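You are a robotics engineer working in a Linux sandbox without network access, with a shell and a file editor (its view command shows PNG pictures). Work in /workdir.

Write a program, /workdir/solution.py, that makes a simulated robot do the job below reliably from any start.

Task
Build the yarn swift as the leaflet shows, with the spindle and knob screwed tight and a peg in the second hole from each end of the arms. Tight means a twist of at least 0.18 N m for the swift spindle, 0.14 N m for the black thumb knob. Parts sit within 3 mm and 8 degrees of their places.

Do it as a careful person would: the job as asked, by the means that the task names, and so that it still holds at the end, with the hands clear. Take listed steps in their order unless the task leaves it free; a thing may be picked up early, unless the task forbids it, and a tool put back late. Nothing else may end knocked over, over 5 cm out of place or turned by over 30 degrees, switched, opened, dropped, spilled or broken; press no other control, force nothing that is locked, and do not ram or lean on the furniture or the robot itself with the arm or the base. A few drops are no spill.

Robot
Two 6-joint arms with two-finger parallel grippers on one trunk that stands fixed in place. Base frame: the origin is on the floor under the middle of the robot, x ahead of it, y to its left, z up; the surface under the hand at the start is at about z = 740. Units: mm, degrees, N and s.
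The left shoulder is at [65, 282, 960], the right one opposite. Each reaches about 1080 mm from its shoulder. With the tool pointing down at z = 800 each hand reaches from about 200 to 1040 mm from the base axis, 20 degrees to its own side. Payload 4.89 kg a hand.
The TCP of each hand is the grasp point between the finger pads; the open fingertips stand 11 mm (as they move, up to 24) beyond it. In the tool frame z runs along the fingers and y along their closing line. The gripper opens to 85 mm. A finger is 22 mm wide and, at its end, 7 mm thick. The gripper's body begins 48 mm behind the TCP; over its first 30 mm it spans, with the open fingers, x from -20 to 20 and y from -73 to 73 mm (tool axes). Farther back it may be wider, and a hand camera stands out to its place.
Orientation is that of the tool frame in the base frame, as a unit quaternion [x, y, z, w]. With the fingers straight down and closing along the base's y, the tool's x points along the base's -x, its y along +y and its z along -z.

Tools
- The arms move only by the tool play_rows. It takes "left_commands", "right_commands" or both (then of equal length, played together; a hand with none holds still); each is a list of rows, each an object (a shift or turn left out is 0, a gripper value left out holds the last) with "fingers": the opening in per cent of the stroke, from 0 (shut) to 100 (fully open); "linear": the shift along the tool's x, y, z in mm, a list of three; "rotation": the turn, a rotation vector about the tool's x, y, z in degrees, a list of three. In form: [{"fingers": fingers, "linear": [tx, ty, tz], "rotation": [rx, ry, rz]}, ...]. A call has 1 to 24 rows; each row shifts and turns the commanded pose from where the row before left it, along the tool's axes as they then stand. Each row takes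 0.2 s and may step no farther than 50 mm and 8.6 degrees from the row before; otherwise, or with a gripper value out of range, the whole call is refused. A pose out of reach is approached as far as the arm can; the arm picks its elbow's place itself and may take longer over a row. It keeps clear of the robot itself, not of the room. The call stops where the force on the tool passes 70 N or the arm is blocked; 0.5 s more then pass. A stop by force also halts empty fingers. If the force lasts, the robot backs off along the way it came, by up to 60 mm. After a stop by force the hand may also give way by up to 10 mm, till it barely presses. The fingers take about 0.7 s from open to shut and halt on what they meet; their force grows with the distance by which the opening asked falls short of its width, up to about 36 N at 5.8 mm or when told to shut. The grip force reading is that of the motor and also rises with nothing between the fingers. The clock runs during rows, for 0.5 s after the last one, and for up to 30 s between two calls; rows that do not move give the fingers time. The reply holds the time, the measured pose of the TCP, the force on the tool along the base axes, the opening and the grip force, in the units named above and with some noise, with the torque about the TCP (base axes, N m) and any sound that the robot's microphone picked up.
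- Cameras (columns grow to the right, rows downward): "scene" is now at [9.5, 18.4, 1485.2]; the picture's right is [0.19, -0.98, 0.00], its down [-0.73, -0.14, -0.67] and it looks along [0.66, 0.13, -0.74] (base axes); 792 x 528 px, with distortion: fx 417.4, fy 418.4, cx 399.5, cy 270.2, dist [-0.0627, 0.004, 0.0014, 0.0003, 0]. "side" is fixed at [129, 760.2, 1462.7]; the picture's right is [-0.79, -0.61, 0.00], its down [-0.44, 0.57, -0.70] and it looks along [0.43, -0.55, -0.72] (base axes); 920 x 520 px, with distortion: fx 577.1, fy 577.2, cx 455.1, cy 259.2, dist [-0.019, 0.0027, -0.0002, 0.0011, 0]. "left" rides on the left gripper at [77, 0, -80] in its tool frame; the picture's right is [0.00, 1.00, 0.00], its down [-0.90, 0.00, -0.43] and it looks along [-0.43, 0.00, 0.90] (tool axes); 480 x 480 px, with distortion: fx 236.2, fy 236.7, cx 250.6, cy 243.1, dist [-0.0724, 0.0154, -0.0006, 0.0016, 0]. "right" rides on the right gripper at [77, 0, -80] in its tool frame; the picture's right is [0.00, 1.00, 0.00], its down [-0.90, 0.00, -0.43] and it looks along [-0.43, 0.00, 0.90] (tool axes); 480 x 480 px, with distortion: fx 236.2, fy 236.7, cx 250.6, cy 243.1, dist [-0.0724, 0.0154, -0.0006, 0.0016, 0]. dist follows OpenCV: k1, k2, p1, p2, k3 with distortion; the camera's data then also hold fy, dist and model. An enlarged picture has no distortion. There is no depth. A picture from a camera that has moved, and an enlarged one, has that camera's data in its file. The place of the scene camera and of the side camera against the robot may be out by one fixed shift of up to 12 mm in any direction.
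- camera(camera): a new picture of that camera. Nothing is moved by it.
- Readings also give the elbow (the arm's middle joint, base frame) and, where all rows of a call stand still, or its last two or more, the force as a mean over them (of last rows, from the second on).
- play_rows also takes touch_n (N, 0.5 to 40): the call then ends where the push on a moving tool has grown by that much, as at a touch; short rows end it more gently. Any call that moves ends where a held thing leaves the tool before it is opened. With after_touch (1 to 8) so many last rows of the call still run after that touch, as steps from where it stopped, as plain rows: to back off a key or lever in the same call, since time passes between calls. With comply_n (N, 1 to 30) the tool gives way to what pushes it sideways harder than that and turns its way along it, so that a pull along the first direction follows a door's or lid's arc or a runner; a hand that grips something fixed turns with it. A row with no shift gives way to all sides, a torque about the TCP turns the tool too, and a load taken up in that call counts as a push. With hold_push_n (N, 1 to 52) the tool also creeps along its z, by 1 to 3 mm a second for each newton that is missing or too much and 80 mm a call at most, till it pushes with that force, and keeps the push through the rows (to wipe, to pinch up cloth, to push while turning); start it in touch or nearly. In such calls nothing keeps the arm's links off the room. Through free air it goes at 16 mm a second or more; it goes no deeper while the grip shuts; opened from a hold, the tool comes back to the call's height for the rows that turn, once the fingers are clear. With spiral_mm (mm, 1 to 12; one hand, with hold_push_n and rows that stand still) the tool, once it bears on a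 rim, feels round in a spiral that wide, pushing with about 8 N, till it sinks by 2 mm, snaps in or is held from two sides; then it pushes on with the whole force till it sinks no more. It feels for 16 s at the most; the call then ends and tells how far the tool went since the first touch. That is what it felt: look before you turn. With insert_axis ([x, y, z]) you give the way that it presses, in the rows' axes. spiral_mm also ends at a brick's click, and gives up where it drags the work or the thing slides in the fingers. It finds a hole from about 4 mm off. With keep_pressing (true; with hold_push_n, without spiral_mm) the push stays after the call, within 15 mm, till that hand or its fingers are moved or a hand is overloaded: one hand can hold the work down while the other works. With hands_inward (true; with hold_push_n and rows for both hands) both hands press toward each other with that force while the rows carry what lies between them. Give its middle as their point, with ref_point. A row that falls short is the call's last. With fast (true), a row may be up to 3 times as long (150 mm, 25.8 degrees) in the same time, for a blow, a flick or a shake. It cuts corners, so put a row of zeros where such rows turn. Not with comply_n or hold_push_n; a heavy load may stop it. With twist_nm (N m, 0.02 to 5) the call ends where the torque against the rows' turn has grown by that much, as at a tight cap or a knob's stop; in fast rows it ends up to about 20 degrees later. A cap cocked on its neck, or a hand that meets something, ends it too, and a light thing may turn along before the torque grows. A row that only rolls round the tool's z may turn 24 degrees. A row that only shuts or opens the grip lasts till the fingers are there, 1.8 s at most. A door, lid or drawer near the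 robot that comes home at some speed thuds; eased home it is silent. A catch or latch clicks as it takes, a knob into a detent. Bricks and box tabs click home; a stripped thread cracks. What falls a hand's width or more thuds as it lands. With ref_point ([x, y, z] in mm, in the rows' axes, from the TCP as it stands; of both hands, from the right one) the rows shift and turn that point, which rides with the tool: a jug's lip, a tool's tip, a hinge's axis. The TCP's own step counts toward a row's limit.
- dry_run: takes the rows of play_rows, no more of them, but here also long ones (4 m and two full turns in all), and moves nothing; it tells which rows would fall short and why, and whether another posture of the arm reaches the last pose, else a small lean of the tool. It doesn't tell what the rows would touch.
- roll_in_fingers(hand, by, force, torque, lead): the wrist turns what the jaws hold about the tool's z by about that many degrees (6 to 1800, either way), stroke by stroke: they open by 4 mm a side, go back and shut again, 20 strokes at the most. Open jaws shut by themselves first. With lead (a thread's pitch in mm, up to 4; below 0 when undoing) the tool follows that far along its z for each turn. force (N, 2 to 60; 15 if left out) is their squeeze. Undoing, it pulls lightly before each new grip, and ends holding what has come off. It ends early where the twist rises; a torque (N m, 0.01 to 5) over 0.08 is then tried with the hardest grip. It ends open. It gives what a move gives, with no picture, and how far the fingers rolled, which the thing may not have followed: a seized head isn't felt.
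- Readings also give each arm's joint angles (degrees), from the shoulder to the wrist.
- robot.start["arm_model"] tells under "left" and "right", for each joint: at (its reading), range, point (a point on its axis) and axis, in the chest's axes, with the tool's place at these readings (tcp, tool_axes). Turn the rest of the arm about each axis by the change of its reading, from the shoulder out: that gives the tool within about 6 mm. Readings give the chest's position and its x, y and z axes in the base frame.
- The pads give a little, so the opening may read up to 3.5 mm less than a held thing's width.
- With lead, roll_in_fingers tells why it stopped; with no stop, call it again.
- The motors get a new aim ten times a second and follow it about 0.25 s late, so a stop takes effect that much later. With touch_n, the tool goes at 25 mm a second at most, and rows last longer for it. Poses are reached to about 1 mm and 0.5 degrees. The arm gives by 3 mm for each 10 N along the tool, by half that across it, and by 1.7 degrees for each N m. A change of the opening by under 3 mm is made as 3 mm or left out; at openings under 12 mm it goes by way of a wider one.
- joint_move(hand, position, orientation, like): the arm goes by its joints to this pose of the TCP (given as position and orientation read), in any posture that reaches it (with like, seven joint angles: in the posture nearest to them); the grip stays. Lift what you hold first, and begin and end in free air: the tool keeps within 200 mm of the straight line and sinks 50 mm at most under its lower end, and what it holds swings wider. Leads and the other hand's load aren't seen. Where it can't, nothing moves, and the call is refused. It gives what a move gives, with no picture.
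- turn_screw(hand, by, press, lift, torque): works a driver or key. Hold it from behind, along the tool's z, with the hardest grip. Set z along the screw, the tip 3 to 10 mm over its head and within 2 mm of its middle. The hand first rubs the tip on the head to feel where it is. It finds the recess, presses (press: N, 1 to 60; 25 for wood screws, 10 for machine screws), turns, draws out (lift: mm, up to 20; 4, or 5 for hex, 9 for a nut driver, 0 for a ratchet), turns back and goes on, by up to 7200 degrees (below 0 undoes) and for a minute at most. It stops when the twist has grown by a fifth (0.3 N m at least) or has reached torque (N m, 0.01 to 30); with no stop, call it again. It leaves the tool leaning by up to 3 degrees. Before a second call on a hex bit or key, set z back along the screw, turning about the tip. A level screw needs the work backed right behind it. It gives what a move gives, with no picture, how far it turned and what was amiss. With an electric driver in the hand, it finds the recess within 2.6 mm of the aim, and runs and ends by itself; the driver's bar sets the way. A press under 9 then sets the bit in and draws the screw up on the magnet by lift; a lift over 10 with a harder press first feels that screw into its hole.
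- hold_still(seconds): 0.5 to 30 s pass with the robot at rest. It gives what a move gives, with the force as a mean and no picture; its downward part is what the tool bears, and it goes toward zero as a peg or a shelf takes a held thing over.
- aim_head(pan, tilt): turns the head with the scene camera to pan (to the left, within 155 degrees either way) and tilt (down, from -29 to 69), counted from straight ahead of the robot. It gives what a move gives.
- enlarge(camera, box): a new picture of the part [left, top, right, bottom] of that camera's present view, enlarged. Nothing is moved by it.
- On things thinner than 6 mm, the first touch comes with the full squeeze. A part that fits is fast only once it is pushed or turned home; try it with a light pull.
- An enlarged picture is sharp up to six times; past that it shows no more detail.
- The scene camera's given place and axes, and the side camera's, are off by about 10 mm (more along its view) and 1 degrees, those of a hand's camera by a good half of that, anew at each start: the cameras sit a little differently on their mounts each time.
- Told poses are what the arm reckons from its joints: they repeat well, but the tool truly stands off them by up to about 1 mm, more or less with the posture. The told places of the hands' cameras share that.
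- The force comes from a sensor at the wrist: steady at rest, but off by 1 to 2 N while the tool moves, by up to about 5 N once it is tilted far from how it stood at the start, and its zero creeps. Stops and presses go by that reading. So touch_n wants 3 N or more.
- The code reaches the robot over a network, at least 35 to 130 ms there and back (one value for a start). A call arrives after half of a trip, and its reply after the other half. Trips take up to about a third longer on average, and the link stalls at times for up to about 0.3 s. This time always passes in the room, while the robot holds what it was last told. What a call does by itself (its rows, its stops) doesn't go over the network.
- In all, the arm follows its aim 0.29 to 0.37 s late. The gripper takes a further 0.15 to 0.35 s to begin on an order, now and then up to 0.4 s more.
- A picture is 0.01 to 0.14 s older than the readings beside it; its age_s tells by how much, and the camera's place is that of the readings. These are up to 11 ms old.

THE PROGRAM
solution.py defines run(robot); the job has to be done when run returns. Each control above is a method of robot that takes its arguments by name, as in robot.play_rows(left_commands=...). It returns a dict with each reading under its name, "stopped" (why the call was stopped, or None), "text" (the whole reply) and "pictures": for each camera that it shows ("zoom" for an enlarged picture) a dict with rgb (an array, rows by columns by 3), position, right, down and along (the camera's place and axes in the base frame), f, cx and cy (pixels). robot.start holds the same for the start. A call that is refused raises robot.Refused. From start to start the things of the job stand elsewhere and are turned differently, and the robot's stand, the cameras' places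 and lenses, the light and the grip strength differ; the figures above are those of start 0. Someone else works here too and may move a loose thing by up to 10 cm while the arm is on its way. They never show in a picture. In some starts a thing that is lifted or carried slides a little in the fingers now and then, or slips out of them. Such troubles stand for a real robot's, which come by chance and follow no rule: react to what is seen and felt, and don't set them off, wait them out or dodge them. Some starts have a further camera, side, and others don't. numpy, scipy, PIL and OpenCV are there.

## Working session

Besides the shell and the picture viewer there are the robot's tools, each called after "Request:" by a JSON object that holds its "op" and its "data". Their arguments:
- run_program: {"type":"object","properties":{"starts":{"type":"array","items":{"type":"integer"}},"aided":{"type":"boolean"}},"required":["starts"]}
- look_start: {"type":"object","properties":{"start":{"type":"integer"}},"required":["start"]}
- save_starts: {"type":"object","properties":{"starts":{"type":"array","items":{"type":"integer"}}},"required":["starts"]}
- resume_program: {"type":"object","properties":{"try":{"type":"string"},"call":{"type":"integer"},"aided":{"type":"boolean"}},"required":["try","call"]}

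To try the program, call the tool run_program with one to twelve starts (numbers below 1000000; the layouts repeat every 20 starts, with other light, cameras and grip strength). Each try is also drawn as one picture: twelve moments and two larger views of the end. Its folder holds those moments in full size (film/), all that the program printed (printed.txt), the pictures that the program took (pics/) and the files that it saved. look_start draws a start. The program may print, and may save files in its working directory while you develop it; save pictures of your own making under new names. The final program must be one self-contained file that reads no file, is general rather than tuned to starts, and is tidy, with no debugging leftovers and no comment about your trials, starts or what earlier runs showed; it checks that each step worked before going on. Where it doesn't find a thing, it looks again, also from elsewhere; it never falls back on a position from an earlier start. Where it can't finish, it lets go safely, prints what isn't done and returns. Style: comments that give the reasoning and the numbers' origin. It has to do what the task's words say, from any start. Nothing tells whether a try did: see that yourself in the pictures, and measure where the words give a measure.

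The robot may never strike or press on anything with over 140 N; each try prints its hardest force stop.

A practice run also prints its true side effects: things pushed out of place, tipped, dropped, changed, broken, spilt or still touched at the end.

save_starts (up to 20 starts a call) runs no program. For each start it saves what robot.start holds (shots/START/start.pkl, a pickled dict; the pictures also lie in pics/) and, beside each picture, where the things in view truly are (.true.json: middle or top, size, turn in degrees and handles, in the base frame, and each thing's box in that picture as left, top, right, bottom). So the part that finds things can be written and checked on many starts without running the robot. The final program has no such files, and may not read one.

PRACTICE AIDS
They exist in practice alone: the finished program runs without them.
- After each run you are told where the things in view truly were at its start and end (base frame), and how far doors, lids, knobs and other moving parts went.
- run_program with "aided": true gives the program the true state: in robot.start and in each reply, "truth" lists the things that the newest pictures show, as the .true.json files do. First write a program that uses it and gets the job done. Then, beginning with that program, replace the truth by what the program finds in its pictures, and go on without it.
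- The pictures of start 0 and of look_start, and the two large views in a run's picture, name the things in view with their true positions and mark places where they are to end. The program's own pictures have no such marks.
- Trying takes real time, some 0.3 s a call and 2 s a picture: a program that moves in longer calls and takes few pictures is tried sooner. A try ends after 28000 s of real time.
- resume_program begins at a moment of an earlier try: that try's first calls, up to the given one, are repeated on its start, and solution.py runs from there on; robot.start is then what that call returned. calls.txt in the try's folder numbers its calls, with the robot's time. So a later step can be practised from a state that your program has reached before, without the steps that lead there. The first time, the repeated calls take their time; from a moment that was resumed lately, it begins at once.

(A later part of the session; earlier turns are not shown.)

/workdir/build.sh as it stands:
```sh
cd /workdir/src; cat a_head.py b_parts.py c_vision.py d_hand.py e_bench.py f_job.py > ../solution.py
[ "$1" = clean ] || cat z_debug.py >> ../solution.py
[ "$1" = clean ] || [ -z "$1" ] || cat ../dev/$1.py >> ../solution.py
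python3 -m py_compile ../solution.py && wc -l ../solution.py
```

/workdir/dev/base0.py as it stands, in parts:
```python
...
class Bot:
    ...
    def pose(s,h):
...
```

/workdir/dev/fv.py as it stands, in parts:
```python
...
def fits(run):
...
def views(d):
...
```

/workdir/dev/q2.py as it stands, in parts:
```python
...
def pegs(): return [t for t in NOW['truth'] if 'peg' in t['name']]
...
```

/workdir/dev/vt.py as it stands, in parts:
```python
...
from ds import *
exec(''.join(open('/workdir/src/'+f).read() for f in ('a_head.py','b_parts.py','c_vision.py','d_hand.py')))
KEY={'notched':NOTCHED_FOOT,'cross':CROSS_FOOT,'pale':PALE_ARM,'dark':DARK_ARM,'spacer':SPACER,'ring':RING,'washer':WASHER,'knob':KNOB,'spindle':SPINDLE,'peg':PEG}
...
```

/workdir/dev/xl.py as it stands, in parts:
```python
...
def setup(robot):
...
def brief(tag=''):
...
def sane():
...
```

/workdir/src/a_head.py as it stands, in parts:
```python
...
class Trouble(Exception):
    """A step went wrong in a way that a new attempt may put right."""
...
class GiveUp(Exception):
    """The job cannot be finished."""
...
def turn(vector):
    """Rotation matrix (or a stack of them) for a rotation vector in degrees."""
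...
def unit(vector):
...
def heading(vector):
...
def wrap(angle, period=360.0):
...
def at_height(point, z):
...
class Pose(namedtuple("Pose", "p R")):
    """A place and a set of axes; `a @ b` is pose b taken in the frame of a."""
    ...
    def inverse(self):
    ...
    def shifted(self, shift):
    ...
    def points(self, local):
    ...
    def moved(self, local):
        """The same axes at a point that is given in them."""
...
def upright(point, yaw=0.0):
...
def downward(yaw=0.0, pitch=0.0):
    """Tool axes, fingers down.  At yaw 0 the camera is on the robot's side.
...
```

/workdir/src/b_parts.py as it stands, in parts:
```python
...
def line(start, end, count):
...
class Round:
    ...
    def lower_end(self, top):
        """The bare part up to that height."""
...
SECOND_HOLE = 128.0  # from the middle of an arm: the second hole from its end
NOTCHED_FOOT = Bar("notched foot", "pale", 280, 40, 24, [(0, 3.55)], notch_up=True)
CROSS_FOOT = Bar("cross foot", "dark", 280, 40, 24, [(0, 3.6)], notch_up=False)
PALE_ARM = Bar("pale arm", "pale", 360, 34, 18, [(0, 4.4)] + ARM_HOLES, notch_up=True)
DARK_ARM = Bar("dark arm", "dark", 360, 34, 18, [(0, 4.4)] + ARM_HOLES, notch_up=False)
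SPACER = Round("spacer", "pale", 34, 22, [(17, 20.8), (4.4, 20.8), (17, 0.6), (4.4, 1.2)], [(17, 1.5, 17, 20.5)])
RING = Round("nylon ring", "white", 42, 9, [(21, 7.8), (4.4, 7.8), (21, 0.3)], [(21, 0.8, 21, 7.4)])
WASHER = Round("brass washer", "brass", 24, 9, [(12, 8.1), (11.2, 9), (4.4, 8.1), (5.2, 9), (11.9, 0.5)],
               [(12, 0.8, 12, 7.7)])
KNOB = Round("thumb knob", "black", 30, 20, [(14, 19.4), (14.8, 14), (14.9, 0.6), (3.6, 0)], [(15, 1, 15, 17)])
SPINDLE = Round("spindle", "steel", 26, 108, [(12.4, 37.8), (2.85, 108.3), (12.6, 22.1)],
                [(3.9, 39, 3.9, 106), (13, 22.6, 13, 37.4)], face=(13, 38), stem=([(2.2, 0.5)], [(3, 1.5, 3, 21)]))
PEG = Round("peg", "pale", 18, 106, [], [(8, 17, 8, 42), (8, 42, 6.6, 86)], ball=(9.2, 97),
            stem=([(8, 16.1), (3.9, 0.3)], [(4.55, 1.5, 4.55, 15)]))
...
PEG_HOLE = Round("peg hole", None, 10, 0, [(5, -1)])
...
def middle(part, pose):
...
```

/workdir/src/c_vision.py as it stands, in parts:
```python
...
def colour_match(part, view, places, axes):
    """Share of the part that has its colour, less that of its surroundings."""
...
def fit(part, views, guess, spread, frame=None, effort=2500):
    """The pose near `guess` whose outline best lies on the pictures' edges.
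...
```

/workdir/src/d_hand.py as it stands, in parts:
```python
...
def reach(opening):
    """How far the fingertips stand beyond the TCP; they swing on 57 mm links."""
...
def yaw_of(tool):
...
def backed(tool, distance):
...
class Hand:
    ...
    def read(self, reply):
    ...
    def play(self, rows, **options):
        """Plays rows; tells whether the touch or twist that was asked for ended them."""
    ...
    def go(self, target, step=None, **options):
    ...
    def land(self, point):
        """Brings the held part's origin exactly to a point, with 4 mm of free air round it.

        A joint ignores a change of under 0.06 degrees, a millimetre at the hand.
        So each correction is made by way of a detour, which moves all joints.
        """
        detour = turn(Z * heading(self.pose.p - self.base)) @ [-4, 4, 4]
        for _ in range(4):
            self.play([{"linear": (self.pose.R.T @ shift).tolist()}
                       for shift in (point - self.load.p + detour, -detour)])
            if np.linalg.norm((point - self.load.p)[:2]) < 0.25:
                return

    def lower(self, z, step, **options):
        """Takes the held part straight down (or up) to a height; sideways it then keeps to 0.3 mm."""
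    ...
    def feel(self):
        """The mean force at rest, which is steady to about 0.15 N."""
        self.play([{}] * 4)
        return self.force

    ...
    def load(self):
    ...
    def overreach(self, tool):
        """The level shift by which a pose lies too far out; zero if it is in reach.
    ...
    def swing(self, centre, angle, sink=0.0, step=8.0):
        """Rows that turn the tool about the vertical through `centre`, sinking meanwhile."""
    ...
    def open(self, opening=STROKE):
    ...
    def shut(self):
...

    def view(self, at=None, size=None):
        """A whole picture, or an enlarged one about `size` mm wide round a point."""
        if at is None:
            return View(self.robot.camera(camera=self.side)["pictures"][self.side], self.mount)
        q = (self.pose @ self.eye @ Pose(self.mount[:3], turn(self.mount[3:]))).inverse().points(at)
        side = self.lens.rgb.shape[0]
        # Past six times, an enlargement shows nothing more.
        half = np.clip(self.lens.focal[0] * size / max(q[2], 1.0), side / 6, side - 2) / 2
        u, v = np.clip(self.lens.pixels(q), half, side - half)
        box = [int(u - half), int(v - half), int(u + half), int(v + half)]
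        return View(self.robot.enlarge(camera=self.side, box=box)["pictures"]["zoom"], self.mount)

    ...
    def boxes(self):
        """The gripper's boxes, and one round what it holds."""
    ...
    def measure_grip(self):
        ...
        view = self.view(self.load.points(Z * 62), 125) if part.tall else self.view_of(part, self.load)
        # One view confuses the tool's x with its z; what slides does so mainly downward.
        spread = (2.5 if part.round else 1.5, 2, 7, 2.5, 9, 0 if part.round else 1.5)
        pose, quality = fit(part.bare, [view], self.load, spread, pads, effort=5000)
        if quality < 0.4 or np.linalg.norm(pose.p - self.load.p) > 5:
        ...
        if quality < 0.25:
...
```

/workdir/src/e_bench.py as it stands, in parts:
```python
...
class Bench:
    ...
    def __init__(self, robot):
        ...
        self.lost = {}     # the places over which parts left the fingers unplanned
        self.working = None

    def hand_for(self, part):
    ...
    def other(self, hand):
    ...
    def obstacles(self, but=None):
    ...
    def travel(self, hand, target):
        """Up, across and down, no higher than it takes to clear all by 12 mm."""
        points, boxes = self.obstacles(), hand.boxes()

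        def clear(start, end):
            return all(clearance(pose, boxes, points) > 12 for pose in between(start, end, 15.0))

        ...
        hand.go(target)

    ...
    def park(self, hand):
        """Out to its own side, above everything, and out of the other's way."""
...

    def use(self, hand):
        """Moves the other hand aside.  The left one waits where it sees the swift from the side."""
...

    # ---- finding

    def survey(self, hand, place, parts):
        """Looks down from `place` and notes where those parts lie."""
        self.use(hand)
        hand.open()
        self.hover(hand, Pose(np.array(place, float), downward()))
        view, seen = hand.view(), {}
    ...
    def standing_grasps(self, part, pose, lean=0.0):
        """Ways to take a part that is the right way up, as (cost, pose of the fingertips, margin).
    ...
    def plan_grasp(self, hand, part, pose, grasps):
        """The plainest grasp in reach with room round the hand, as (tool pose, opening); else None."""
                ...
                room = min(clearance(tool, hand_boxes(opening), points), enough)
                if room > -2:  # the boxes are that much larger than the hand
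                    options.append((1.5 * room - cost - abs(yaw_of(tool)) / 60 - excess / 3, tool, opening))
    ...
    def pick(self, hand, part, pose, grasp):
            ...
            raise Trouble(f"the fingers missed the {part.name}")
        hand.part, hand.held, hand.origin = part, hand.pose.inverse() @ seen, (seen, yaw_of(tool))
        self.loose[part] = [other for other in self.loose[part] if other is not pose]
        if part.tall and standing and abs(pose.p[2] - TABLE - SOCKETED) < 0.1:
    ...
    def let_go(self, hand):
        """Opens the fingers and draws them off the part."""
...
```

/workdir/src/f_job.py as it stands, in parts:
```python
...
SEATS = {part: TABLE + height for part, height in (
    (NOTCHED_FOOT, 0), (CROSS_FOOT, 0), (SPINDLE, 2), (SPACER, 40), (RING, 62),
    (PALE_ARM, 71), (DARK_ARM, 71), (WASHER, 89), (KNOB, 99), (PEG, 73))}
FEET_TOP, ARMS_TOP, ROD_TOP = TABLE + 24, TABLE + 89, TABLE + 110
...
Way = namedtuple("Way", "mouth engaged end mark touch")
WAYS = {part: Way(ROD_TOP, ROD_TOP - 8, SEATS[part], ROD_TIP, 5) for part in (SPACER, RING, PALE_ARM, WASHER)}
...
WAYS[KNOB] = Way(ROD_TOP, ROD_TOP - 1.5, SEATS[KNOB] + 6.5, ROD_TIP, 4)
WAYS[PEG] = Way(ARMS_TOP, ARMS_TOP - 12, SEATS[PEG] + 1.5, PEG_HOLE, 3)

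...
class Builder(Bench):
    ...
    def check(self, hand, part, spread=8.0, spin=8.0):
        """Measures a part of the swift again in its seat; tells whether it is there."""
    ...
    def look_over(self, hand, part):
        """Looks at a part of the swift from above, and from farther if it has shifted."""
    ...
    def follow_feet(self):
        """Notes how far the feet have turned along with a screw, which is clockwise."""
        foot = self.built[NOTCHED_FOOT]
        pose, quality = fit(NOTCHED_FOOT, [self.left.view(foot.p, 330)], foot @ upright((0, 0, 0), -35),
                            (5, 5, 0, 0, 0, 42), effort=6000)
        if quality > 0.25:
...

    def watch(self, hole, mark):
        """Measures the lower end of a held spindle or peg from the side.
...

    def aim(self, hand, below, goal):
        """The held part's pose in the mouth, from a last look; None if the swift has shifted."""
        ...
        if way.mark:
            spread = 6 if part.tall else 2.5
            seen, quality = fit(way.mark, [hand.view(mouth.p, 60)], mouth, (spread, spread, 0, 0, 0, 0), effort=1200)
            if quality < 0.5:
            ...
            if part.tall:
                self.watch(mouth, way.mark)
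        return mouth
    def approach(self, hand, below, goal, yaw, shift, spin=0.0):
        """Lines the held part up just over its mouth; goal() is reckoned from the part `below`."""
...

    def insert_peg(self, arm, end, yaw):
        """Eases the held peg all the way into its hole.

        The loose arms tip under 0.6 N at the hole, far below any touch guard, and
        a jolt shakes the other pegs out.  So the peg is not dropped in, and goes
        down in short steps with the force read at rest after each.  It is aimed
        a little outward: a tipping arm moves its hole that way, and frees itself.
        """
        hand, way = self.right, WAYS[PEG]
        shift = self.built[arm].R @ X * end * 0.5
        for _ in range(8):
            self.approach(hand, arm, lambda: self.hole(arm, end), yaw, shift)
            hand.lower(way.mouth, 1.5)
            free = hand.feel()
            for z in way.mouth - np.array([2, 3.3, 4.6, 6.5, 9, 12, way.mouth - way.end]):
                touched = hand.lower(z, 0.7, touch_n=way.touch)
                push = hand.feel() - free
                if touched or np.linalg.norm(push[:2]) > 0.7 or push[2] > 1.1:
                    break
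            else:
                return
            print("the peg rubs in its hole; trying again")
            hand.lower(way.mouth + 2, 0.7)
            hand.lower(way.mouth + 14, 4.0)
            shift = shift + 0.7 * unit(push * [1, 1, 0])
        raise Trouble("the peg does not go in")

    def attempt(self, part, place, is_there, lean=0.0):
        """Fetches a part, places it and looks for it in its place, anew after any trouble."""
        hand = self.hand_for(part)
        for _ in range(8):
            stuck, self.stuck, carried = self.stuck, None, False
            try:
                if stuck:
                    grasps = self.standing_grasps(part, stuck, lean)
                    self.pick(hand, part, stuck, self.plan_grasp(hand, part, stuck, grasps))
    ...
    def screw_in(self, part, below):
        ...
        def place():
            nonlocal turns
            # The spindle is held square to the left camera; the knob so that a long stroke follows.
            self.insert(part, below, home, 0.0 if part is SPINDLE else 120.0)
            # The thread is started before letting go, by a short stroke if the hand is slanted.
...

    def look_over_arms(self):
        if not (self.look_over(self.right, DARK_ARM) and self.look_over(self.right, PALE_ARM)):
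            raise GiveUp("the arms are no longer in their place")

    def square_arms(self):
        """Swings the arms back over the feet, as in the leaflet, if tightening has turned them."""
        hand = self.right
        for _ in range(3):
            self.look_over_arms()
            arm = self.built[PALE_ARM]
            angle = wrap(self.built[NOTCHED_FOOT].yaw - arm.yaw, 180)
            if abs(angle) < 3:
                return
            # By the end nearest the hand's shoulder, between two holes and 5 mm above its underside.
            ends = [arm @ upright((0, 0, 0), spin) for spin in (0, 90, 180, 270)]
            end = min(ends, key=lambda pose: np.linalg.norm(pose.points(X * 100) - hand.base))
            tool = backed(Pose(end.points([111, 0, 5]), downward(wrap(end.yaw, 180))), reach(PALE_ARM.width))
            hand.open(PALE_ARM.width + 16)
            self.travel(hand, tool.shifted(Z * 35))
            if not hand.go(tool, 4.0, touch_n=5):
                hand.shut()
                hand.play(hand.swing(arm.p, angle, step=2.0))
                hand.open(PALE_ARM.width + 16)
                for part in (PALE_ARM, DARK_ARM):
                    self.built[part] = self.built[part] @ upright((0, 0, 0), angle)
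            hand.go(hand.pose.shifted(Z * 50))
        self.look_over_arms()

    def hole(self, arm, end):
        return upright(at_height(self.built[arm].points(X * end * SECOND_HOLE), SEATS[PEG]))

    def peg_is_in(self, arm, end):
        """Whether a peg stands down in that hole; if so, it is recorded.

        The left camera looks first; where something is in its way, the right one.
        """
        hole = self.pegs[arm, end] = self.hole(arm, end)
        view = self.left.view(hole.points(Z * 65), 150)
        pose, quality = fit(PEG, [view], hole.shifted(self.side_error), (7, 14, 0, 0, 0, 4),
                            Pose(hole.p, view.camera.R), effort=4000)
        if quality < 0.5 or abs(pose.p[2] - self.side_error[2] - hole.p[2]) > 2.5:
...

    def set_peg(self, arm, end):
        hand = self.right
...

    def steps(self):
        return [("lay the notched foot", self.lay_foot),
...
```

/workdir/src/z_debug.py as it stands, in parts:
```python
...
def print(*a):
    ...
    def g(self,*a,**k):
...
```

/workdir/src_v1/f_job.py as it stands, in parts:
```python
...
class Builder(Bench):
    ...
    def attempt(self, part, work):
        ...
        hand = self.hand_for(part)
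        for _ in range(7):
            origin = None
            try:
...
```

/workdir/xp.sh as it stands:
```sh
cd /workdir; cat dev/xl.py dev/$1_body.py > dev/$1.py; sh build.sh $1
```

View /tmp/a.png

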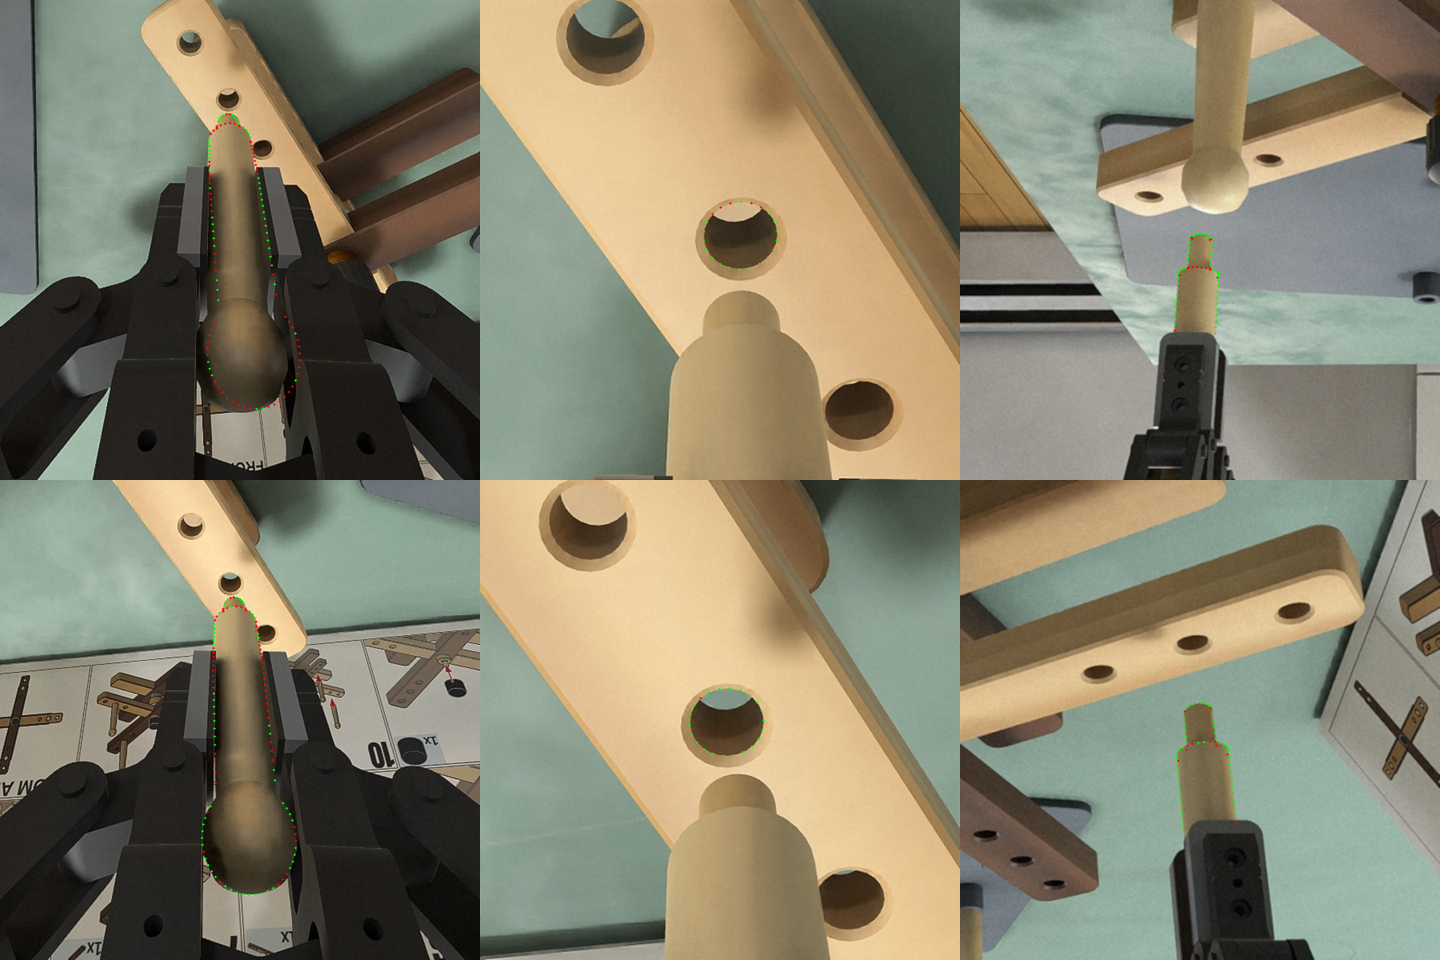

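```bash
cd /workdir/dev && cat > w11.py <<'EOF'
from fv import *
import sys
name=sys.argv[1]
for run in ['022_start3','022_start11','023_start0','023_start2','023_start4','023_start6','023_start8','023_start9']:
    F=fits(run); out=[]; k=0
    for n,d in F.items():
        if d['who']=='watch' and d['part']==name+'.lower_end(42)' and 'ttilt' in d:
            k+=1
            if k>9: break
            part=eval(name); front=views(F[n-2])[0]; side=views(d)[0]; pose=Pose(*d['pose']); Rt=d['frame'][1]
            # prior: no tilt in the closing plane
            y=Rt[:,1]; a=unit(pose.axis-y*(y@pose.axis)); g=Pose(pose.p,turn(np.degrees(np.cross(pose.axis,a)))@pose.R)
            p,q=fit(part.lower_end(42),[front,side],g,(5,2.5,7,1.5,5,0),Pose(g.points(Z*20),Rt),effort=6000)
            ax=lambda p:(Rt.T@p.axis)[:2]*57.3
            print(run[4:],n,'true t',d['ttilt'],'old %.1f'%pose.tilt,ax(pose),'new %.1f'%p.tilt,ax(p),'q %.2f'%q,'tip d',Rt.T@(p.p-pose.p))
EOF
python3 w11.py PEG
```

```text
start3 87 true t 1 old 0.7 [-0.7 -0.4] new 0.8 [-0.8 -0.4] q 0.68 tip d [ 0.2 -0.1  0.1]
start3 91 true t 1 old 0.3 [-0.7 -0.2] new 0.5 [-0.7  0.1] q 0.69 tip d [-0. -0. -0.]
start3 99 true t 0 old 0.2 [-0.   0.3] new 0.1 [-0.1  0.2] q 0.68 tip d [-0.   0.1 -0. ]
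start3 107 true t 1 old 0.1 [-0.2  0.2] new 1.0 [-0.   1.3] q 0.62 tip d [-0.1 -0.7  0.1]
start3 111 true t 1 old 1.2 [-0.2 -0.8] new 0.7 [-0.1  1.1] q 0.66 tip d [ 0.  -0.2 -0.2]
start3 119 true t 0 old 0.5 [ 0.3 -0. ] new 0.7 [ 0.7 -0.1] q 0.57 tip d [-0.2 -0.1 -0.1]
start11 89 true t 1 old 0.7 [-24.7  -0.9] new 0.7 [-24.8  -0.8] q 0.57 tip d [ 0.3 -0.2  0.3]
start11 97 true t 1 old 0.9 [-0.7 -0.5] new 0.8 [-1.  -0.3] q 0.62 tip d [0.2 0.1 0.1]
start11 105 true t 1 old 0.8 [-0.8 -0.5] new 0.6 [-0.6 -0.4] q 0.62 tip d [-0.3 -0.  -0.4]
start11 113 true t 1 old 0.9 [-0.8 -0.3] new 0.7 [-0.7  0. ] q 0.50 tip d [-0.1  0.  -0. ]
start0 88 true t 0 old 0.3 [-17.5   0. ] new 0.4 [-17.5   0.1] q 0.69 tip d [ 0.2 -0.1  0.1]
start0 92 true t 0 old 0.1 [-17.6   0.1] new 0.3 [-17.6   0.3] q 0.69 tip d [-0.1  0.1 -0.1]
start0 96 true t 0 old 0.1 [-17.7   0.2] new 0.1 [-17.6   0.2] q 0.67 tip d [-0.1  0.1 -0. ]
start0 104 true t 1 old 0.3 [ 0.1 -0.8] new 0.4 [ 0.2 -0.1] q 0.60 tip d [ 0.1 -0.3  0.1]
start0 108 true t 0 old 0.2 [ 0.1 -0.6] new 0.6 [-0.  -0.2] q 0.60 tip d [-0.   0.  -0.1]
start0 116 true t 1 old 0.8 [-0.2 -0.7] new 1.0 [-0.5  0.8] q 0.58 tip d [ 0.2 -0.6  0.2]
start0 125 true t 1 old 0.8 [-0.4 -0.4] new 1.1 [-0.5  1.2] q 0.59 tip d [ 0.1 -0.7  0. ]
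start0 147 true t 1 old 1.3 [-35.  -1.] new 1.8 [-35.    0.1] q 0.60 tip d [-0.2 -0.1 -0. ]
start0 151 true t 0 old 0.2 [-35.1  -1. ] new 1.0 [-35.1   0.1] q 0.65 tip d [-0.2 -0.1 -0.1]
start2 92 true t 0 old 0.3 [-17.9   0.5] new 0.2 [-17.9   0.3] q 0.71 tip d [-0.1  0.2 -0.1]
start2 96 true t 0 old 0.3 [-18.2   0.6] new 0.3 [-18.2   0.4] q 0.70 tip d [-0.1  0.2 -0.1]
start2 100 true t 0 old 0.3 [-18.2   0.6] new 0.3 [-18.    0.2] q 0.67 tip d [-0.1  0.2 -0.1]
start2 104 true t 0 old 0.3 [-18.1   0.5] new 0.2 [-18.1   0.4] q 0.68 tip d [-0.   0.1 -0. ]
start2 108 true t 0 old 0.4 [-18.4   0.5] new 0.3 [-18.3   0.5] q 0.73 tip d [-0.2  0.2 -0.1]
start2 112 true t 0 old 0.2 [-18.4   0.6] new 0.7 [-18.2   0.1] q 0.66 tip d [-0.3  0.4 -0.1]
start2 120 true t 1 old 1.3 [0.9 0.5] new 1.2 [0.7 0.6] q 0.61 tip d [ 0.1 -0.2  0.1]
start2 128 true t 1 old 1.6 [ 0.4 -1.2] new 0.5 [0.1 0.8] q 0.55 tip d [ 0.1 -1.   0.1]
start2 132 true t 2 old 0.6 [ 0.1 -1.4] new 2.4 [0.2 0.8] q 0.61 tip d [ 0.  -0.7 -0.1]
start4 110 true t 0 old 0.5 [-0.5  0.1] new 0.7 [-0.7  0. ] q 0.58 tip d [ 0.1  0.1 -0.1]
start4 114 true t 0 old 0.3 [-0.2  0.1] new 0.2 [-0.6  0.1] q 0.59 tip d [ 0.2  0.1 -0. ]
start4 118 true t 0 old 0.4 [-0.3  0.2] new 0.7 [-0.7  0.1] q 0.58 tip d [ 0.2  0.3 -0.1]
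start4 122 true t 0 old 0.3 [-0.6  0.2] new 0.7 [-0.9  0.2] q 0.58 tip d [ 0.2  0.2 -0.1]
start4 130 true t 1 old 0.9 [-0.2  1.1] new 0.8 [-0.4  0.9] q 0.58 tip d [0.1 0.  0. ]
start4 138 true t 1 old 0.9 [-0.3  1. ] new 0.9 [-0.6 -0.3] q 0.42 tip d [0.2 0.5 0.2]
start4 146 true t 1 old 1.4 [-0.6  1.1] new 1.2 [-1.   0.3] q 0.42 tip d [ 0.3 -0.   0.3]
start4 150 true t 2 old 0.5 [-0.8  1.7] new 1.4 [-0.9 -0.3] q 0.63 tip d [0.2 0.5 0.2]
start4 154 true t 2 old 0.2 [-0.9  1.5] new 1.7 [-1.1 -0. ] q 0.57 tip d [0.3 0.4 0.3]
start6 90 true t 0 old 1.4 [-0.3 -1.2] new 0.4 [-0.1  0.2] q 0.72 tip d [ 0.  -0.4  0. ]
start6 94 true t 2 old 0.2 [-0.4 -1.2] new 1.7 [-0.3  0.3] q 0.73 tip d [ 0.1 -0.3  0.1]
start6 98 true t 2 old 0.4 [-0.3 -1.2] new 1.6 [-0.3  0.1] q 0.73 tip d [ 0.2 -0.1 -0.1]
start6 102 true t 2 old 0.2 [-0.2 -1.2] new 1.5 [-0.6  0.1] q 0.70 tip d [ 0.3 -0.1 -0. ]
start6 110 true t 1 old 0.9 [-0.1 -0.8] new 0.7 [-0.6 -0.4] q 0.67 tip d [ 0.1  0.1 -0.1]
start6 118 true t 1 old 1.1 [-0.3 -1.2] new 0.5 [-0.3 -0.5] q 0.66 tip d [ 0.1 -0.3  0.1]
start6 122 true t 0 old 0.4 [-0.3 -1.1] new 0.8 [-0.5 -0.7] q 0.66 tip d [ 0.2 -0.1  0. ]
start6 130 true t 1 old 0.5 [-0.3  0.4] new 0.5 [-0.5 -0.5] q 0.67 tip d [0.1 0.3 0.1]
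start6 134 true t 1 old 0.1 [-0.3  0.4] new 0.5 [-0.5 -0.1] q 0.65 tip d [0.2 0.3 0.2]
start8 116 true t 1 old 0.9 [ 0.  -0.8] new 0.5 [-0.1 -0.5] q 0.68 tip d [-0.  -0.2 -0.1]
start8 124 true t 1 old 1.0 [-0.2  1. ] new 0.4 [-0.3 -0.3] q 0.71 tip d [ 0.   0.4 -0.1]
start8 128 true t 1 old 1.2 [ 0.2 -0.6] new 0.9 [-0.1 -0.3] q 0.72 tip d [ 0.  -0.  -0.1]
start8 132 true t 0 old 0.3 [ 0.2 -0.5] new 0.7 [-0.2 -0.2] q 0.72 tip d [ 0.1 -0.1 -0.1]
start8 136 true t 0 old 0.4 [ 0.2 -0.6] new 0.8 [-0.  -0.2] q 0.72 tip d [ 0.  -0.  -0.2]
start8 140 true t 0 old 0.3 [ 0.1 -0.4] new 0.7 [-0.2 -0.1] q 0.72 tip d [ 0.1 -0.1 -0.1]
start8 148 true t 1 old 0.6 [-0.  -0.6] new 0.5 [-0.5 -0.3] q 0.69 tip d [ 0.2  0.  -0. ]
start8 152 true t 0 old 0.3 [-0.  -0.6] new 0.6 [-0.  -0.1] q 0.69 tip d [ 0. -0. -0.]
start8 160 true t 0 old 0.8 [-0.   1.2] new 0.2 [0.  0.3] q 0.63 tip d [-0.   0.3 -0. ]
start9 87 true t 0 old 0.4 [-16.6   0.1] new 0.5 [-16.7   0.4] q 0.57 tip d [ 0.1 -0.2  0.1]
start9 91 true t 0 old 0.1 [-16.6   0. ] new 0.3 [-16.6   0.2] q 0.58 tip d [-0.2  0.2 -0.1]
start9 95 true t 0 old 0.1 [-16.9   0.1] new 0.4 [-16.8   0.4] q 0.56 tip d [-0.3  0.1 -0.1]
start9 99 true t 0 old 0.1 [-16.6   0.1] new 0.4 [-16.6   0.4] q 0.57 tip d [-0.2  0.1 -0.1]
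start9 103 true t 0 old 0.3 [-16.6   0. ] new 0.3 [-16.6   0.1] q 0.60 tip d [ 0.1 -0.1  0.1]
start9 107 true t 0 old 0.2 [-16.6   0.2] new 0.3 [-16.6   0.3] q 0.57 tip d [-0.2  0.2 -0.1]
start9 111 true t 0 old 0.2 [-16.7   0.1] new 0.5 [-16.7   0.4] q 0.58 tip d [-0.3  0.2 -0.2]
start9 115 true t 0 old 0.0 [-16.8  -0. ] new 0.4 [-16.7   0.3] q 0.58 tip d [-0.4  0.3 -0.3]
start9 124 true t 0 old 0.5 [-16.9   0.1] new 0.4 [-16.7   0.1] q 0.62 tip d [-0. -0.  0.]
```

```bash
cd /workdir/dev && python3 w11.py SPINDLE; cd ..; grep -h -E 'stopped [0-9]+ mm short' runs/02[23]_*/log.txt | cut -c1-90; grep -B14 -m2 'spindle stopped' runs/023_start8/log.txt | cut -c1-150
```

```text
start3 24 true t 0 old 0.7 [ 0.3 -1. ] new 1.2 [-1.1  0.1] q 0.55 tip d [ 0.5 -0.3  0. ]
start11 27 true t 0 old 2.4 [-1.7  1.7] new 0.2 [0.3 0.2] q 0.48 tip d [-0.3  0.6  0.2]
start0 25 true t 0 old 2.2 [-1.1 -2.2] new 1.1 [-1.5 -0.2] q 0.55 tip d [ 0.2 -1.3  0.4]
start2 27 true t 0 old 0.8 [ 0.1 -0.9] new 1.0 [-1.   0.1] q 0.58 tip d [ 0.4 -0.9  0.4]
start4 26 true t 0 old 1.4 [-1.1 -1. ] new 1.3 [-1.2  0.1] q 0.54 tip d [ 0.1 -1.   0.5]
start6 25 true t 0 old 1.3 [-0.  -1.7] new 1.2 [-1.   0.1] q 0.57 tip d [ 0.5 -0.  -0.1]
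start8 31 true t 0 old 1.9 [-0.  -1.9] new 1.1 [-0.9  0.3] q 0.58 tip d [ 0.3 -1.3  0.4]
start8 36 true t 1 old 0.3 [-0.2 -1.8] new 2.5 [-0.8  0.4] q 0.55 tip d [ 0.2 -0.5 -0. ]
start8 41 true t 1 old 0.3 [-0.1 -1.8] new 2.2 [-0.1  0.7] q 0.52 tip d [ 0.  -1.1  0.2]
start8 46 true t 2 old 0.4 [-0.  -1.7] new 2.5 [-1.1  0.3] q 0.55 tip d [ 0.3 -0.6 -0. ]
start8 51 true t 2 old 0.5 [ 0.4 -1.8] new 2.4 [0.3 0.8] q 0.51 tip d [ 0.1 -1.1  0.4]
start9 27 true t 0 old 2.2 [ 0.2 -1.7] new 0.7 [-0.7  0.3] q 0.59 tip d [ 0.3 -0.6  0.1]
 180.4 c128 >>> the cross foot stopped 17 mm short; trying again
 470.1 c315 >>> the nylon ring stopped 47 mm short; trying again
 626.2 c415 >>> the brass washer stopped 22 mm short; trying again
 171.8 c125 >>> the cross foot stopped 22 mm short; trying again
 174.2 c125 >>> the cross foot stopped 9 mm short; trying again
 262.1 c180 >>> the spindle stopped 16 mm short; trying again
 274.8 c191 >>> the spindle stopped 16 mm short; trying again
 284.9 c200 >>> the spindle stopped 16 mm short; trying again
 294.8 c209 >>> the spindle stopped 16 mm short; trying again
 236.3 c162   fit#25 inspect spindle q 0.60 [ 671.5 -170.1  747.3] tilt 0.0 yaw 0.0 d [0.3 0.7 0.3] | ERR [ 0.5 -0.1  0.3] tilt 0
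 236.3 c162   grasp right spindle [ 671.5 -170.1  747. ] tilt 0.0 yaw 0.0 tool yaw -0 lean 0 open 26 clear 44.1
 240.0 c165   fit#26 pick spindle q 0.67 [ 671.4 -170.1  747. ] tilt 0.0 yaw 0.0 d [-0.1  0.   0. ] | ERR [ 0.4 -0.1  0. ] tilt 0
 248.2 c169   shut w 8.0 [ 671.3 -170.2  821.1]
 252.2 c172   fit#27 measure_grip spindle q 0.38 [599.4  57.2 790.7] tilt 2.4 yaw 0.6 d [-1.4  0.2 -0.1] | ERR [ 0.8 -0.6 -0.3] tilt 0
 252.2 c172   fit#28 measure_grip spindle q 0.38 [599.4  57.2 790.6] tilt 2.5 yaw 0.6 d [-1.4  0.2 -0.2] | ERR [ 0.9 -0.6 -0.5] tilt 0
 252.2 c172   held [ 1.1  0.8 74.2] axis [-1.4 -1.9]
 252.2 c173   fit#29 aim foot's hole q 0.76 [601.7  57.7 764. ] tilt 0.0 yaw 0.0 d [0.4 1.  0. ] | ERR [-0.3 -0.3]
 252.2 c174   fit#30 watch foot's hole q 0.63 [602.3  57.5 764.8] tilt 0.0 yaw 0.0 d [ 0.6 -0.3  0.8] | ERR [ 0.3 -0.5]
 252.2 c174   fit#31 watch spindle q 0.58 [599.9  57.2 791.6] tilt 1.9 yaw 0.6 d [0.4 0.  0.9] | ERR [-1.  -0.6  0.6] tilt 0
 252.2 c174   held [ 0.7  0.8 73.3] axis [-0.  -1.9]
 259.2 c179        land off [ 0.2 -0.4  0.1]
 262.1 c180        r {'touch_n': 4} STOP p [602.3  59.4 836. ] yaw 0.1 F [-0.3  0.3 -0.2] Tz 0.02 w 8.0
 262.1 c180        lower 758.0 off [ 0.2 -0.2  4.7] STOP [-0.3  0.3 -0.2]
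 262.1 c180 >>> the spindle stopped 16 mm short; trying again
 264.0 c181        lower 778.0 off [ 0.3 -1.  -0.2]  [ 0.1  0.3 -0.6]
 265.1 c183   fit#32 measure_grip spindle q 0.37 [599.4  56.3 789.8] tilt 1.6 yaw 0.4 d [-1.4  0.1  1.2] | ERR [-0.2 -0.4  1.8] tilt 2
 265.1 c183   fit#33 measure_grip spindle q 0.38 [599.4  56.2 789.6] tilt 1.8 yaw 0.4 d [-1.4  0.1  0.9] | ERR [ 0.1 -0.5  1.5] tilt 2
 265.1 c183   held [ 2.1  0.9 72.1] axis [-1.8 -1.8]
 265.1 c184   fit#34 aim foot's hole q 0.75 [601.6  57.1 764. ] tilt 0.0 yaw 0.0 d [0.3 0.3 0. ] | ERR [-0.4 -0.9]
 265.1 c185   fit#35 watch foot's hole q 0.63 [602.3  56.9 764.7] tilt 0.0 yaw 0.0 d [ 0.7 -0.3  0.7] | ERR [ 0.3 -1.1]
 265.1 c185   fit#36 watch spindle q 0.58 [600.8  56.2 788.5] tilt 0.3 yaw 0.5 d [ 1.4 -0.  -1.3] | ERR [-0.3 -1.5  0.5] tilt 1
 265.1 c185   held [ 0.7  0.9 73.4] axis [-0.2 -1.8]
 272.1 c190        land off [ 0.8 -0.3  0.3]
 274.8 c191        r {'touch_n': 4} STOP p [602.7  58.3 836.2] yaw -0.5 F [-0.6  0.9  0.8] Tz 0.03 w 8.0
 274.8 c191        lower 758.0 off [0.5 0.3 4.8] STOP [-0.6  0.9  0.8]
 274.8 c191 >>> the spindle stopped 16 mm short; trying again
```

```bash
cd /workdir && python3 - <<'EOF'
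import re
def sub(fn,a,b):
    s=open(fn).read(); assert s.count(a)==1,(fn,a,s.count(a)); open(fn,'w').write(s.replace(a,b))
def between(fn,a,b,new):
    s=open(fn).read(); i=s.index(a); j=s.index(b,i); open(fn,'w').write(s[:i]+new+s[j:])
H,B,J='src/d_hand.py','src/e_bench.py','src/f_job.py'
sub(H,"""        # One view confuses the tool's x with its z; what slides does so mainly downward.
        spread = (2.5 if part.round else 1.5, 2, 7, 2.5, 9, 0 if part.round else 1.5)""",
"""        # One view confuses the tool's x with its z; what slides does so mainly downward.
        # The pads keep a long part from tilting toward either of them.
        spread = (2.5 if part.round else 1.5, 2, 7, 0 if part.tall else 2.5, 9, 0 if part.round else 1.5)""")
sub(H,"        for _ in range(4):\n            self.play([{\"linear\": (self.pose.R.T @ shift)","        for _ in range(7):\n            self.play([{\"linear\": (self.pose.R.T @ shift)")
sub(H,"steady to about 0.15 N","steady to about 0.3 N")
between(B,"    def use(self, hand):","    # ---- finding",'''    def post(self, *targets):
        """Stands the left camera beside the swift, where no peg hides those points from it."""
        def camera(angle):
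            return self.built[NOTCHED_FOOT].p + turn(Z * angle) @ [0, 450, 330]

        def room(angle):
            # A line of sight is over the pegs' tops after 250 mm.
            gaps = [np.linalg.norm((target + unit(camera(angle) - target) * way - peg.p)[:2])
                    for target in targets for way in range(50, 260, 10) for peg in self.pegs.values()]
            return min(gaps + [26])

        angle = max((0, 8, -8, 16, -16, 24), key=room)
        # Pitched like this, its own fingers hide nothing up to the pegs' tops.
        axes = downward(angle - 90, -45)
        tool = Pose(camera(angle) - axes @ self.left.eye.p, axes)
        if np.linalg.norm(tool.p - self.left.pose.p) > 10:
            self.left.open()
            self.travel(self.left, tool)

    def use(self, hand):
        """Moves the other hand aside.  The left one waits where it sees the swift from the side."""
        if hand is not self.working:
            self.park(self.other(hand))
            if hand is self.right and NOTCHED_FOOT in self.built:
                self.post()
            self.working = hand

''')
sub(J,"WAYS[PEG] = Way(ARMS_TOP, ARMS_TOP - 12, SEATS[PEG] + 1.5, PEG_HOLE, 3)","WAYS[PEG] = Way(ARMS_TOP, ARMS_TOP - 11, SEATS[PEG] + 1, PEG_HOLE, 4)")
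between(J,"    def watch(self, hole, mark):","    def aim(self",'''    def watch(self, front, hole, mark):
        """Measures the lower end of a held spindle or peg from two sides.

        The hand's own picture, `front`, shows how it stands between the pads, where
        a tapered peg has a degree of play, but cannot tell a tilt toward itself from
        a slide.  The left camera can; it is first lined up on the hole, which
        cancels its errors.
        """
        hand, side = self.right, self.left.view(hole.p + Z * 30, 110)
        seen, quality = fit(mark, [side], hole, (6, 6, 0, 0, 0, 0), Pose(hole.p, side.camera.R), effort=1500)
        if quality > 0.45:
            self.side_error = seen.p - hole.p
        side.camera = side.camera.shifted(-self.side_error)
        for view, spread in ((front, (2.5, 2.5, 0, 1.5 if hand.part is PEG else 0, 0, 0)), (side, (7, 0, 9, 0, 6, 0))):
            pose, quality = fit(hand.part.lower_end(42), [view], hand.load, spread,
                                Pose(hand.load.points(Z * 20), hand.pose.R), effort=6000)
            if quality > 0.4:
                hand.held = hand.pose.inverse() @ pose

''')
sub(J,"""            spread = 6 if part.tall else 2.5
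            seen, quality = fit(way.mark, [hand.view(mouth.p, 60)], mouth, (spread, spread, 0, 0, 0, 0), effort=1200)""",
"""            spread, front = 6 if part.tall else 2.5, hand.view(mouth.p, 60)
            seen, quality = fit(way.mark, [front], mouth, (spread, spread, 0, 0, 0, 0), effort=1200)""")
sub(J,"self.watch(mouth, way.mark)","self.watch(front, mouth, way.mark)")
between(J,"    def insert_peg(self","    def attempt(self",'''    def insert_peg(self, arm, end, yaw):
        """Eases the held peg into its hole, to 1 mm over its seat.

        The loose arms tip under 0.6 N at the hole, far below any touch guard, and
        if they snap back, or a peg drops in askew, all pegs are shaken out.  So
        the left camera watches the next hole in the arm for any sag.  The peg is
        aimed a little outward: a tipping arm moves its hole that way, and frees itself.
        """
        hand, way = self.right, WAYS[PEG]
        station = end * (161 if self.built[arm].R[1, 0] * end > 0 else 95)  # the neighbour on the camera's side

        def neighbour(known):
            view = self.left.view(known.p, 110)
            return fit(PEG_HOLE, [view], known, (6, 0, 8, 0, 0, 0), upright(known.p, view.camera.yaw), effort=1500)[0]

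        self.post(*self.built[arm].points([[station, 0, arm.height], [end * SECOND_HOLE, 0, arm.height]]))
        for outward in (0.2, 0.2, 0.7, -0.3, 0.2, 1.1, -0.7, 0.2):
            self.approach(hand, arm, lambda: self.hole(arm, end), yaw, self.built[arm].R @ X * end * outward)
            level = neighbour(self.built[arm].moved([station, 0, arm.height]).shifted(self.side_error))
            for z in (way.mouth - 3.5, way.mouth - 11, way.end):
                # Rows of nearly 4 mm move every joint, so the peg does not wander.
                touched = hand.lower(z, 4.3, touch_n=way.touch)
                # The arms tip over the ring's edge, 20 mm from their middle.
                sag = (level.p - neighbour(level).p)[2] * (SECOND_HOLE - 20) / (abs(station) - 20)
                if touched or sag > 0.9:
                    hand.lower(hand.load.p[2] + max(sag, 1.0), 0.7)
                    break
            if hand.load.p[2] < way.engaged:
                return
            print("the peg catches in its hole; trying again")
            hand.lower(way.mouth + 2, 1.0)
            hand.lower(way.mouth + 14, 4.0)
        raise Trouble("the peg does not go in")

''')
between(J,"    def look_over_arms(self):","    def hole(self",'''    def look_over_arms(self):
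        """Measures the cross of arms, which turns freely; only their colours tell the two apart."""
        if not self.look_over(self.right, DARK_ARM):
            raise GiveUp("the arms are no longer in their place")
        view, seen = self.right.view(), self.built[DARK_ARM]

        def likeness(yaw):
            return sum(colour_match(arm, view, seen.p[None], turn(Z * (yaw + across))[None])[0]
                       for arm, across in ((DARK_ARM, 0), (PALE_ARM, 90)))

        yaw = max((seen.yaw, seen.yaw + 90), key=likeness)
        for arm, across in ((DARK_ARM, 0), (PALE_ARM, 90)):
            self.built[arm] = self.built[arm] @ upright((0, 0, 0), wrap(yaw + across - self.built[arm].yaw, 180))
            self.check(self.right, arm, 3, 3)

    def square_arms(self):
        """Swings the arms back over the feet, as in the leaflet, if they have turned."""
        hand = self.right
        self.look_over_arms()
        for _ in range(3):
            arm = self.built[PALE_ARM]
            angle = wrap(self.built[NOTCHED_FOOT].yaw - arm.yaw, 180)
            if abs(angle) < (5 if self.pegs else 3):
                return
            # 55 mm out and with the camera over the knob, the hand clears both knob and pegs.
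            ends = [arm @ upright((0, 0, 0), spin) for spin in (0, 90, 180, 270)]
            end = min(ends, key=lambda pose: abs(wrap(pose.yaw + angle / 2 + 45)))
            tool = backed(Pose(end.points([55, 0, 5]), downward(end.yaw)), reach(PALE_ARM.width))
            hand.open(PALE_ARM.width + 16)
            self.travel(hand, tool.shifted(Z * 45))
            if not hand.go(tool, 4.0, touch_n=5):
                hand.shut()
                hand.play(hand.swing(arm.p, angle, step=2.0))
                hand.open(PALE_ARM.width + 16)
                for part in (PALE_ARM, DARK_ARM):
                    self.built[part] = self.built[part] @ upright((0, 0, 0), angle)
            hand.go(hand.pose.shifted(Z * 50))
            self.look_over_arms()

''')
EOF
grep -n 'slipped' runs/*/log.txt | cut -c1-120
```

```text
runs/014_start4/log.txt:243: 607.8 c437 >>> the dark arm slipped out of the fingers; starting this step again
runs/017_start11/log.txt:243: 608.9 c382 >>> the pale arm slipped out of the fingers; starting this step again
runs/017_start11/log.txt:506:1172.3 c769 >>> the peg slipped out of the fingers; starting this step again
runs/017_start11/log.txt:539:1257.3 c822 >>> the peg slipped out of the fingers; starting this step again
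runs/023_start4/log.txt:159: 480.6 c317 >>> the nylon ring slipped out of the fingers; starting this step again
runs/023_start8/log.txt:52: 171.8 c118 >>> the cross foot slipped out of the fingers; starting this step again
```

```bash
cd /workdir && cat > dev/ed.py <<'EOF'
def sub(fn,a,b):
    s=open(fn).read(); assert s.count(a)==1,(fn,a,s.count(a)); open(fn,'w').write(s.replace(a,b))
def between(fn,a,b,new):
    s=open(fn).read(); i=s.index(a); j=s.index(b,i); open(fn,'w').write(s[:i]+new+s[j:])
A,P,V,H,B,J,D=['/workdir/src/'+f+'.py' for f in ('a_head','b_parts','c_vision','d_hand','e_bench','f_job','z_debug')]
EOF
cd dev && python3 - <<'EOF'
from ed import *
sub(H,'''    def view(self, at=None''','''    def take(self, part, pose):
        """Notes a part in the shut fingers, which have drawn a long one into line."""
        self.part, self.held, self.origin = part, self.pose.inverse() @ pose, (pose, yaw_of(self.pose))
        if part.tall:
            pads, flat = Z * reach(self.width), np.array([1, 0, 1])
            twist = turn(np.degrees(np.cross(self.held.axis, unit(self.held.axis * flat))))
            self.held = Pose(pads + twist @ (self.held.p - pads) * flat, twist @ self.held.R)

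    def view(self, at=None''')
sub(B,"""        hand.part, hand.held, hand.origin = part, hand.pose.inverse() @ seen, (seen, yaw_of(tool))
""","""        hand.take(part, seen)
        self.tried = []
""")
sub(B,"""        self.working = None
""","""        self.tried = []    # tool poses of the grasps that have failed since the last good one
        self.working = None
""")
sub(B,"""        self.use(hand)
        # The hand first stops""","""        self.use(hand)
        self.tried.append(tool)
        # The hand first stops""")
sub(B,"""                if room > -2:  # the boxes""","""                cost += sum(4 for other in self.tried if np.abs(other.p - tool.p).max() < 6
                            and np.abs(other.R - tool.R).max() < 0.12)
                if room > -2:  # the boxes""")
sub(B,"""        points, boxes = self.obstacles(), hand.boxes()

        def clear(start, end):""","""        points, boxes, other = self.obstacles(), hand.boxes(), self.other(hand)
        if hand is self.working and min(np.linalg.norm(backed(target, way).p - other.pose.p)
                                        for way in (0, 120, 240)) < 190:
            self.park(other)

        def clear(start, end):""")
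sub(J,"""        foot = self.built[NOTCHED_FOOT]
        pose, quality = fit(NOTCHED_FOOT, [self.left""","""        foot = self.built[NOTCHED_FOOT]
        self.post()
        pose, quality = fit(NOTCHED_FOOT, [self.left""")
sub(J,"""            nonlocal turns
""","""            nonlocal turns
            self.post()
""")
sub(J,"""        view = self.left.view(hole.points(Z * 65), 150)""","""        self.post(hole.points(Z * 30))
        view = self.left.view(hole.points(Z * 65), 150)""")
between(J,"    def set_peg(self, arm, end):","    def steps(self):",'''    def count_pegs(self):
        """Looks at the arms and at all four holes anew."""
        self.look_over_arms()
        self.pegs = {hole: self.hole(*hole) for hole in self.pegs}
        self.park(self.right)
        for hole in list(self.pegs):
            if not self.peg_is_in(*hole):
                print("a peg has come out of its hole")
                self.stuck, self.lost[PEG] = None, self.built[KNOB].p

    def set_peg(self, arm, end):
        hand = self.right
        # For a hole beyond the reach of an upright hand the fingers point outward.
        tool = Pose(self.hole(arm, end).p + Z * 125, downward())
        excess = np.linalg.norm(hand.overreach(tool))
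        lean = min(np.degrees(excess / 200), 32.0)
        yaw = heading(tool.p - hand.base) if excess else 0.0

        def place():
            self.insert_peg(arm, end, yaw)
            self.let_go(hand)

        def is_there():
            if self.peg_is_in(arm, end):
                return True
            self.count_pegs()  # whatever upset this peg may have moved the arms and the others
            return self.peg_is_in(arm, end)

        self.attempt(PEG, place, is_there, lean)

    def set_pegs(self):
        """The holes farthest from the pegs' board come first, so that no peg is passed over."""
        holes = [(arm, end) for arm in (PALE_ARM, DARK_ARM) for end in (1, -1)]
        self.square_arms()
        for _ in range(5):
            for hole in sorted(holes, key=lambda hole: -self.hole(*hole).p @ [0.3, 1, 0]):
                if hole not in self.pegs:
                    self.set_peg(*hole)
            self.square_arms()
            self.count_pegs()
            if len(self.pegs) == len(holes):
                return
        raise GiveUp("not all pegs stay in their holes")

''')
sub(J,"""            self.check(self.right, arm, 3, 3)
""","""            self.check(self.right, arm, 3, 3)
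        self.pegs = {hole: self.hole(*hole) for hole in self.pegs}
""")
sub(J,"""        \"\"\"Looks at the arms and at all four holes anew.\"\"\"
        self.look_over_arms()
        self.pegs = {hole: self.hole(*hole) for hole in self.pegs}
""","""        \"\"\"Looks whether the pegs that have been set are still in their holes.\"\"\"
""")
sub(J,"""            self.count_pegs()  # whatever upset this peg may have moved the arms and the others
""","""            # Whatever upset this peg may have moved the arms and the other pegs.
            self.look_over_arms()
            self.count_pegs()
""")
EOF
cat >> xl.py <<'EOF'

def from_truth(b):
    for k,part in (('notched',NOTCHED_FOOT),('cross',CROSS_FOOT),('spindle',SPINDLE),('spacer',SPACER),('ring',RING),('pale',PALE_ARM),('dark',DARK_ARM),('washer',WASHER),('knob',KNOB)):
        T=[t for t in NOW['truth'] if k in t['name'].split()] or [t for t in NOW['truth'] if 'pale' in t['name'].split()]
        b.built[part]=upright(at_height(T[0]['centre'],SEATS[part]),T[0]['yaw'])
    for h in [(a,e) for a in (PALE_ARM,DARK_ARM) for e in (1,-1)]: b.pegs[h]=b.hole(*h)
def full_swift(robot):
    global log
    log=_log
    b=setup(robot); b.working=b.right; b.right.play([{}]*4); b.right.open(32); b.right.go(b.right.pose.shifted(Z*90),20.); b.left.view(); from_truth(b); return b
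EOF
cat > q3_body.py <<'EOF'
def _run(robot):
    b=full_swift(robot); R=b.right
    b.square_arms(); b.count_pegs(); holes=list(b.pegs)
    for k in range(16):
        arm,end=hole=holes[k%4]; pose=b.pegs.pop(hole); b.loose[PEG]=[pose]
        b.pick(R,PEG,pose,b.plan_grasp(R,PEG,pose,b.standing_grasps(PEG,pose,0)))
        b.insert_peg(arm,end,0.0); brief('HELD'); b.let_go(R); log('IN',b.peg_is_in(arm,end)); b.left.view(); brief('AFTER')
        if not sane(): break
        b.look_over_arms()
        if k==7:
            b.built[NOTCHED_FOOT]=b.built[NOTCHED_FOOT]@upright((0,0,0),14); b.square_arms(); b.count_pegs()
EOF
cd ..; sh xp.sh q3
```

```text
2008 ../solution.py
```

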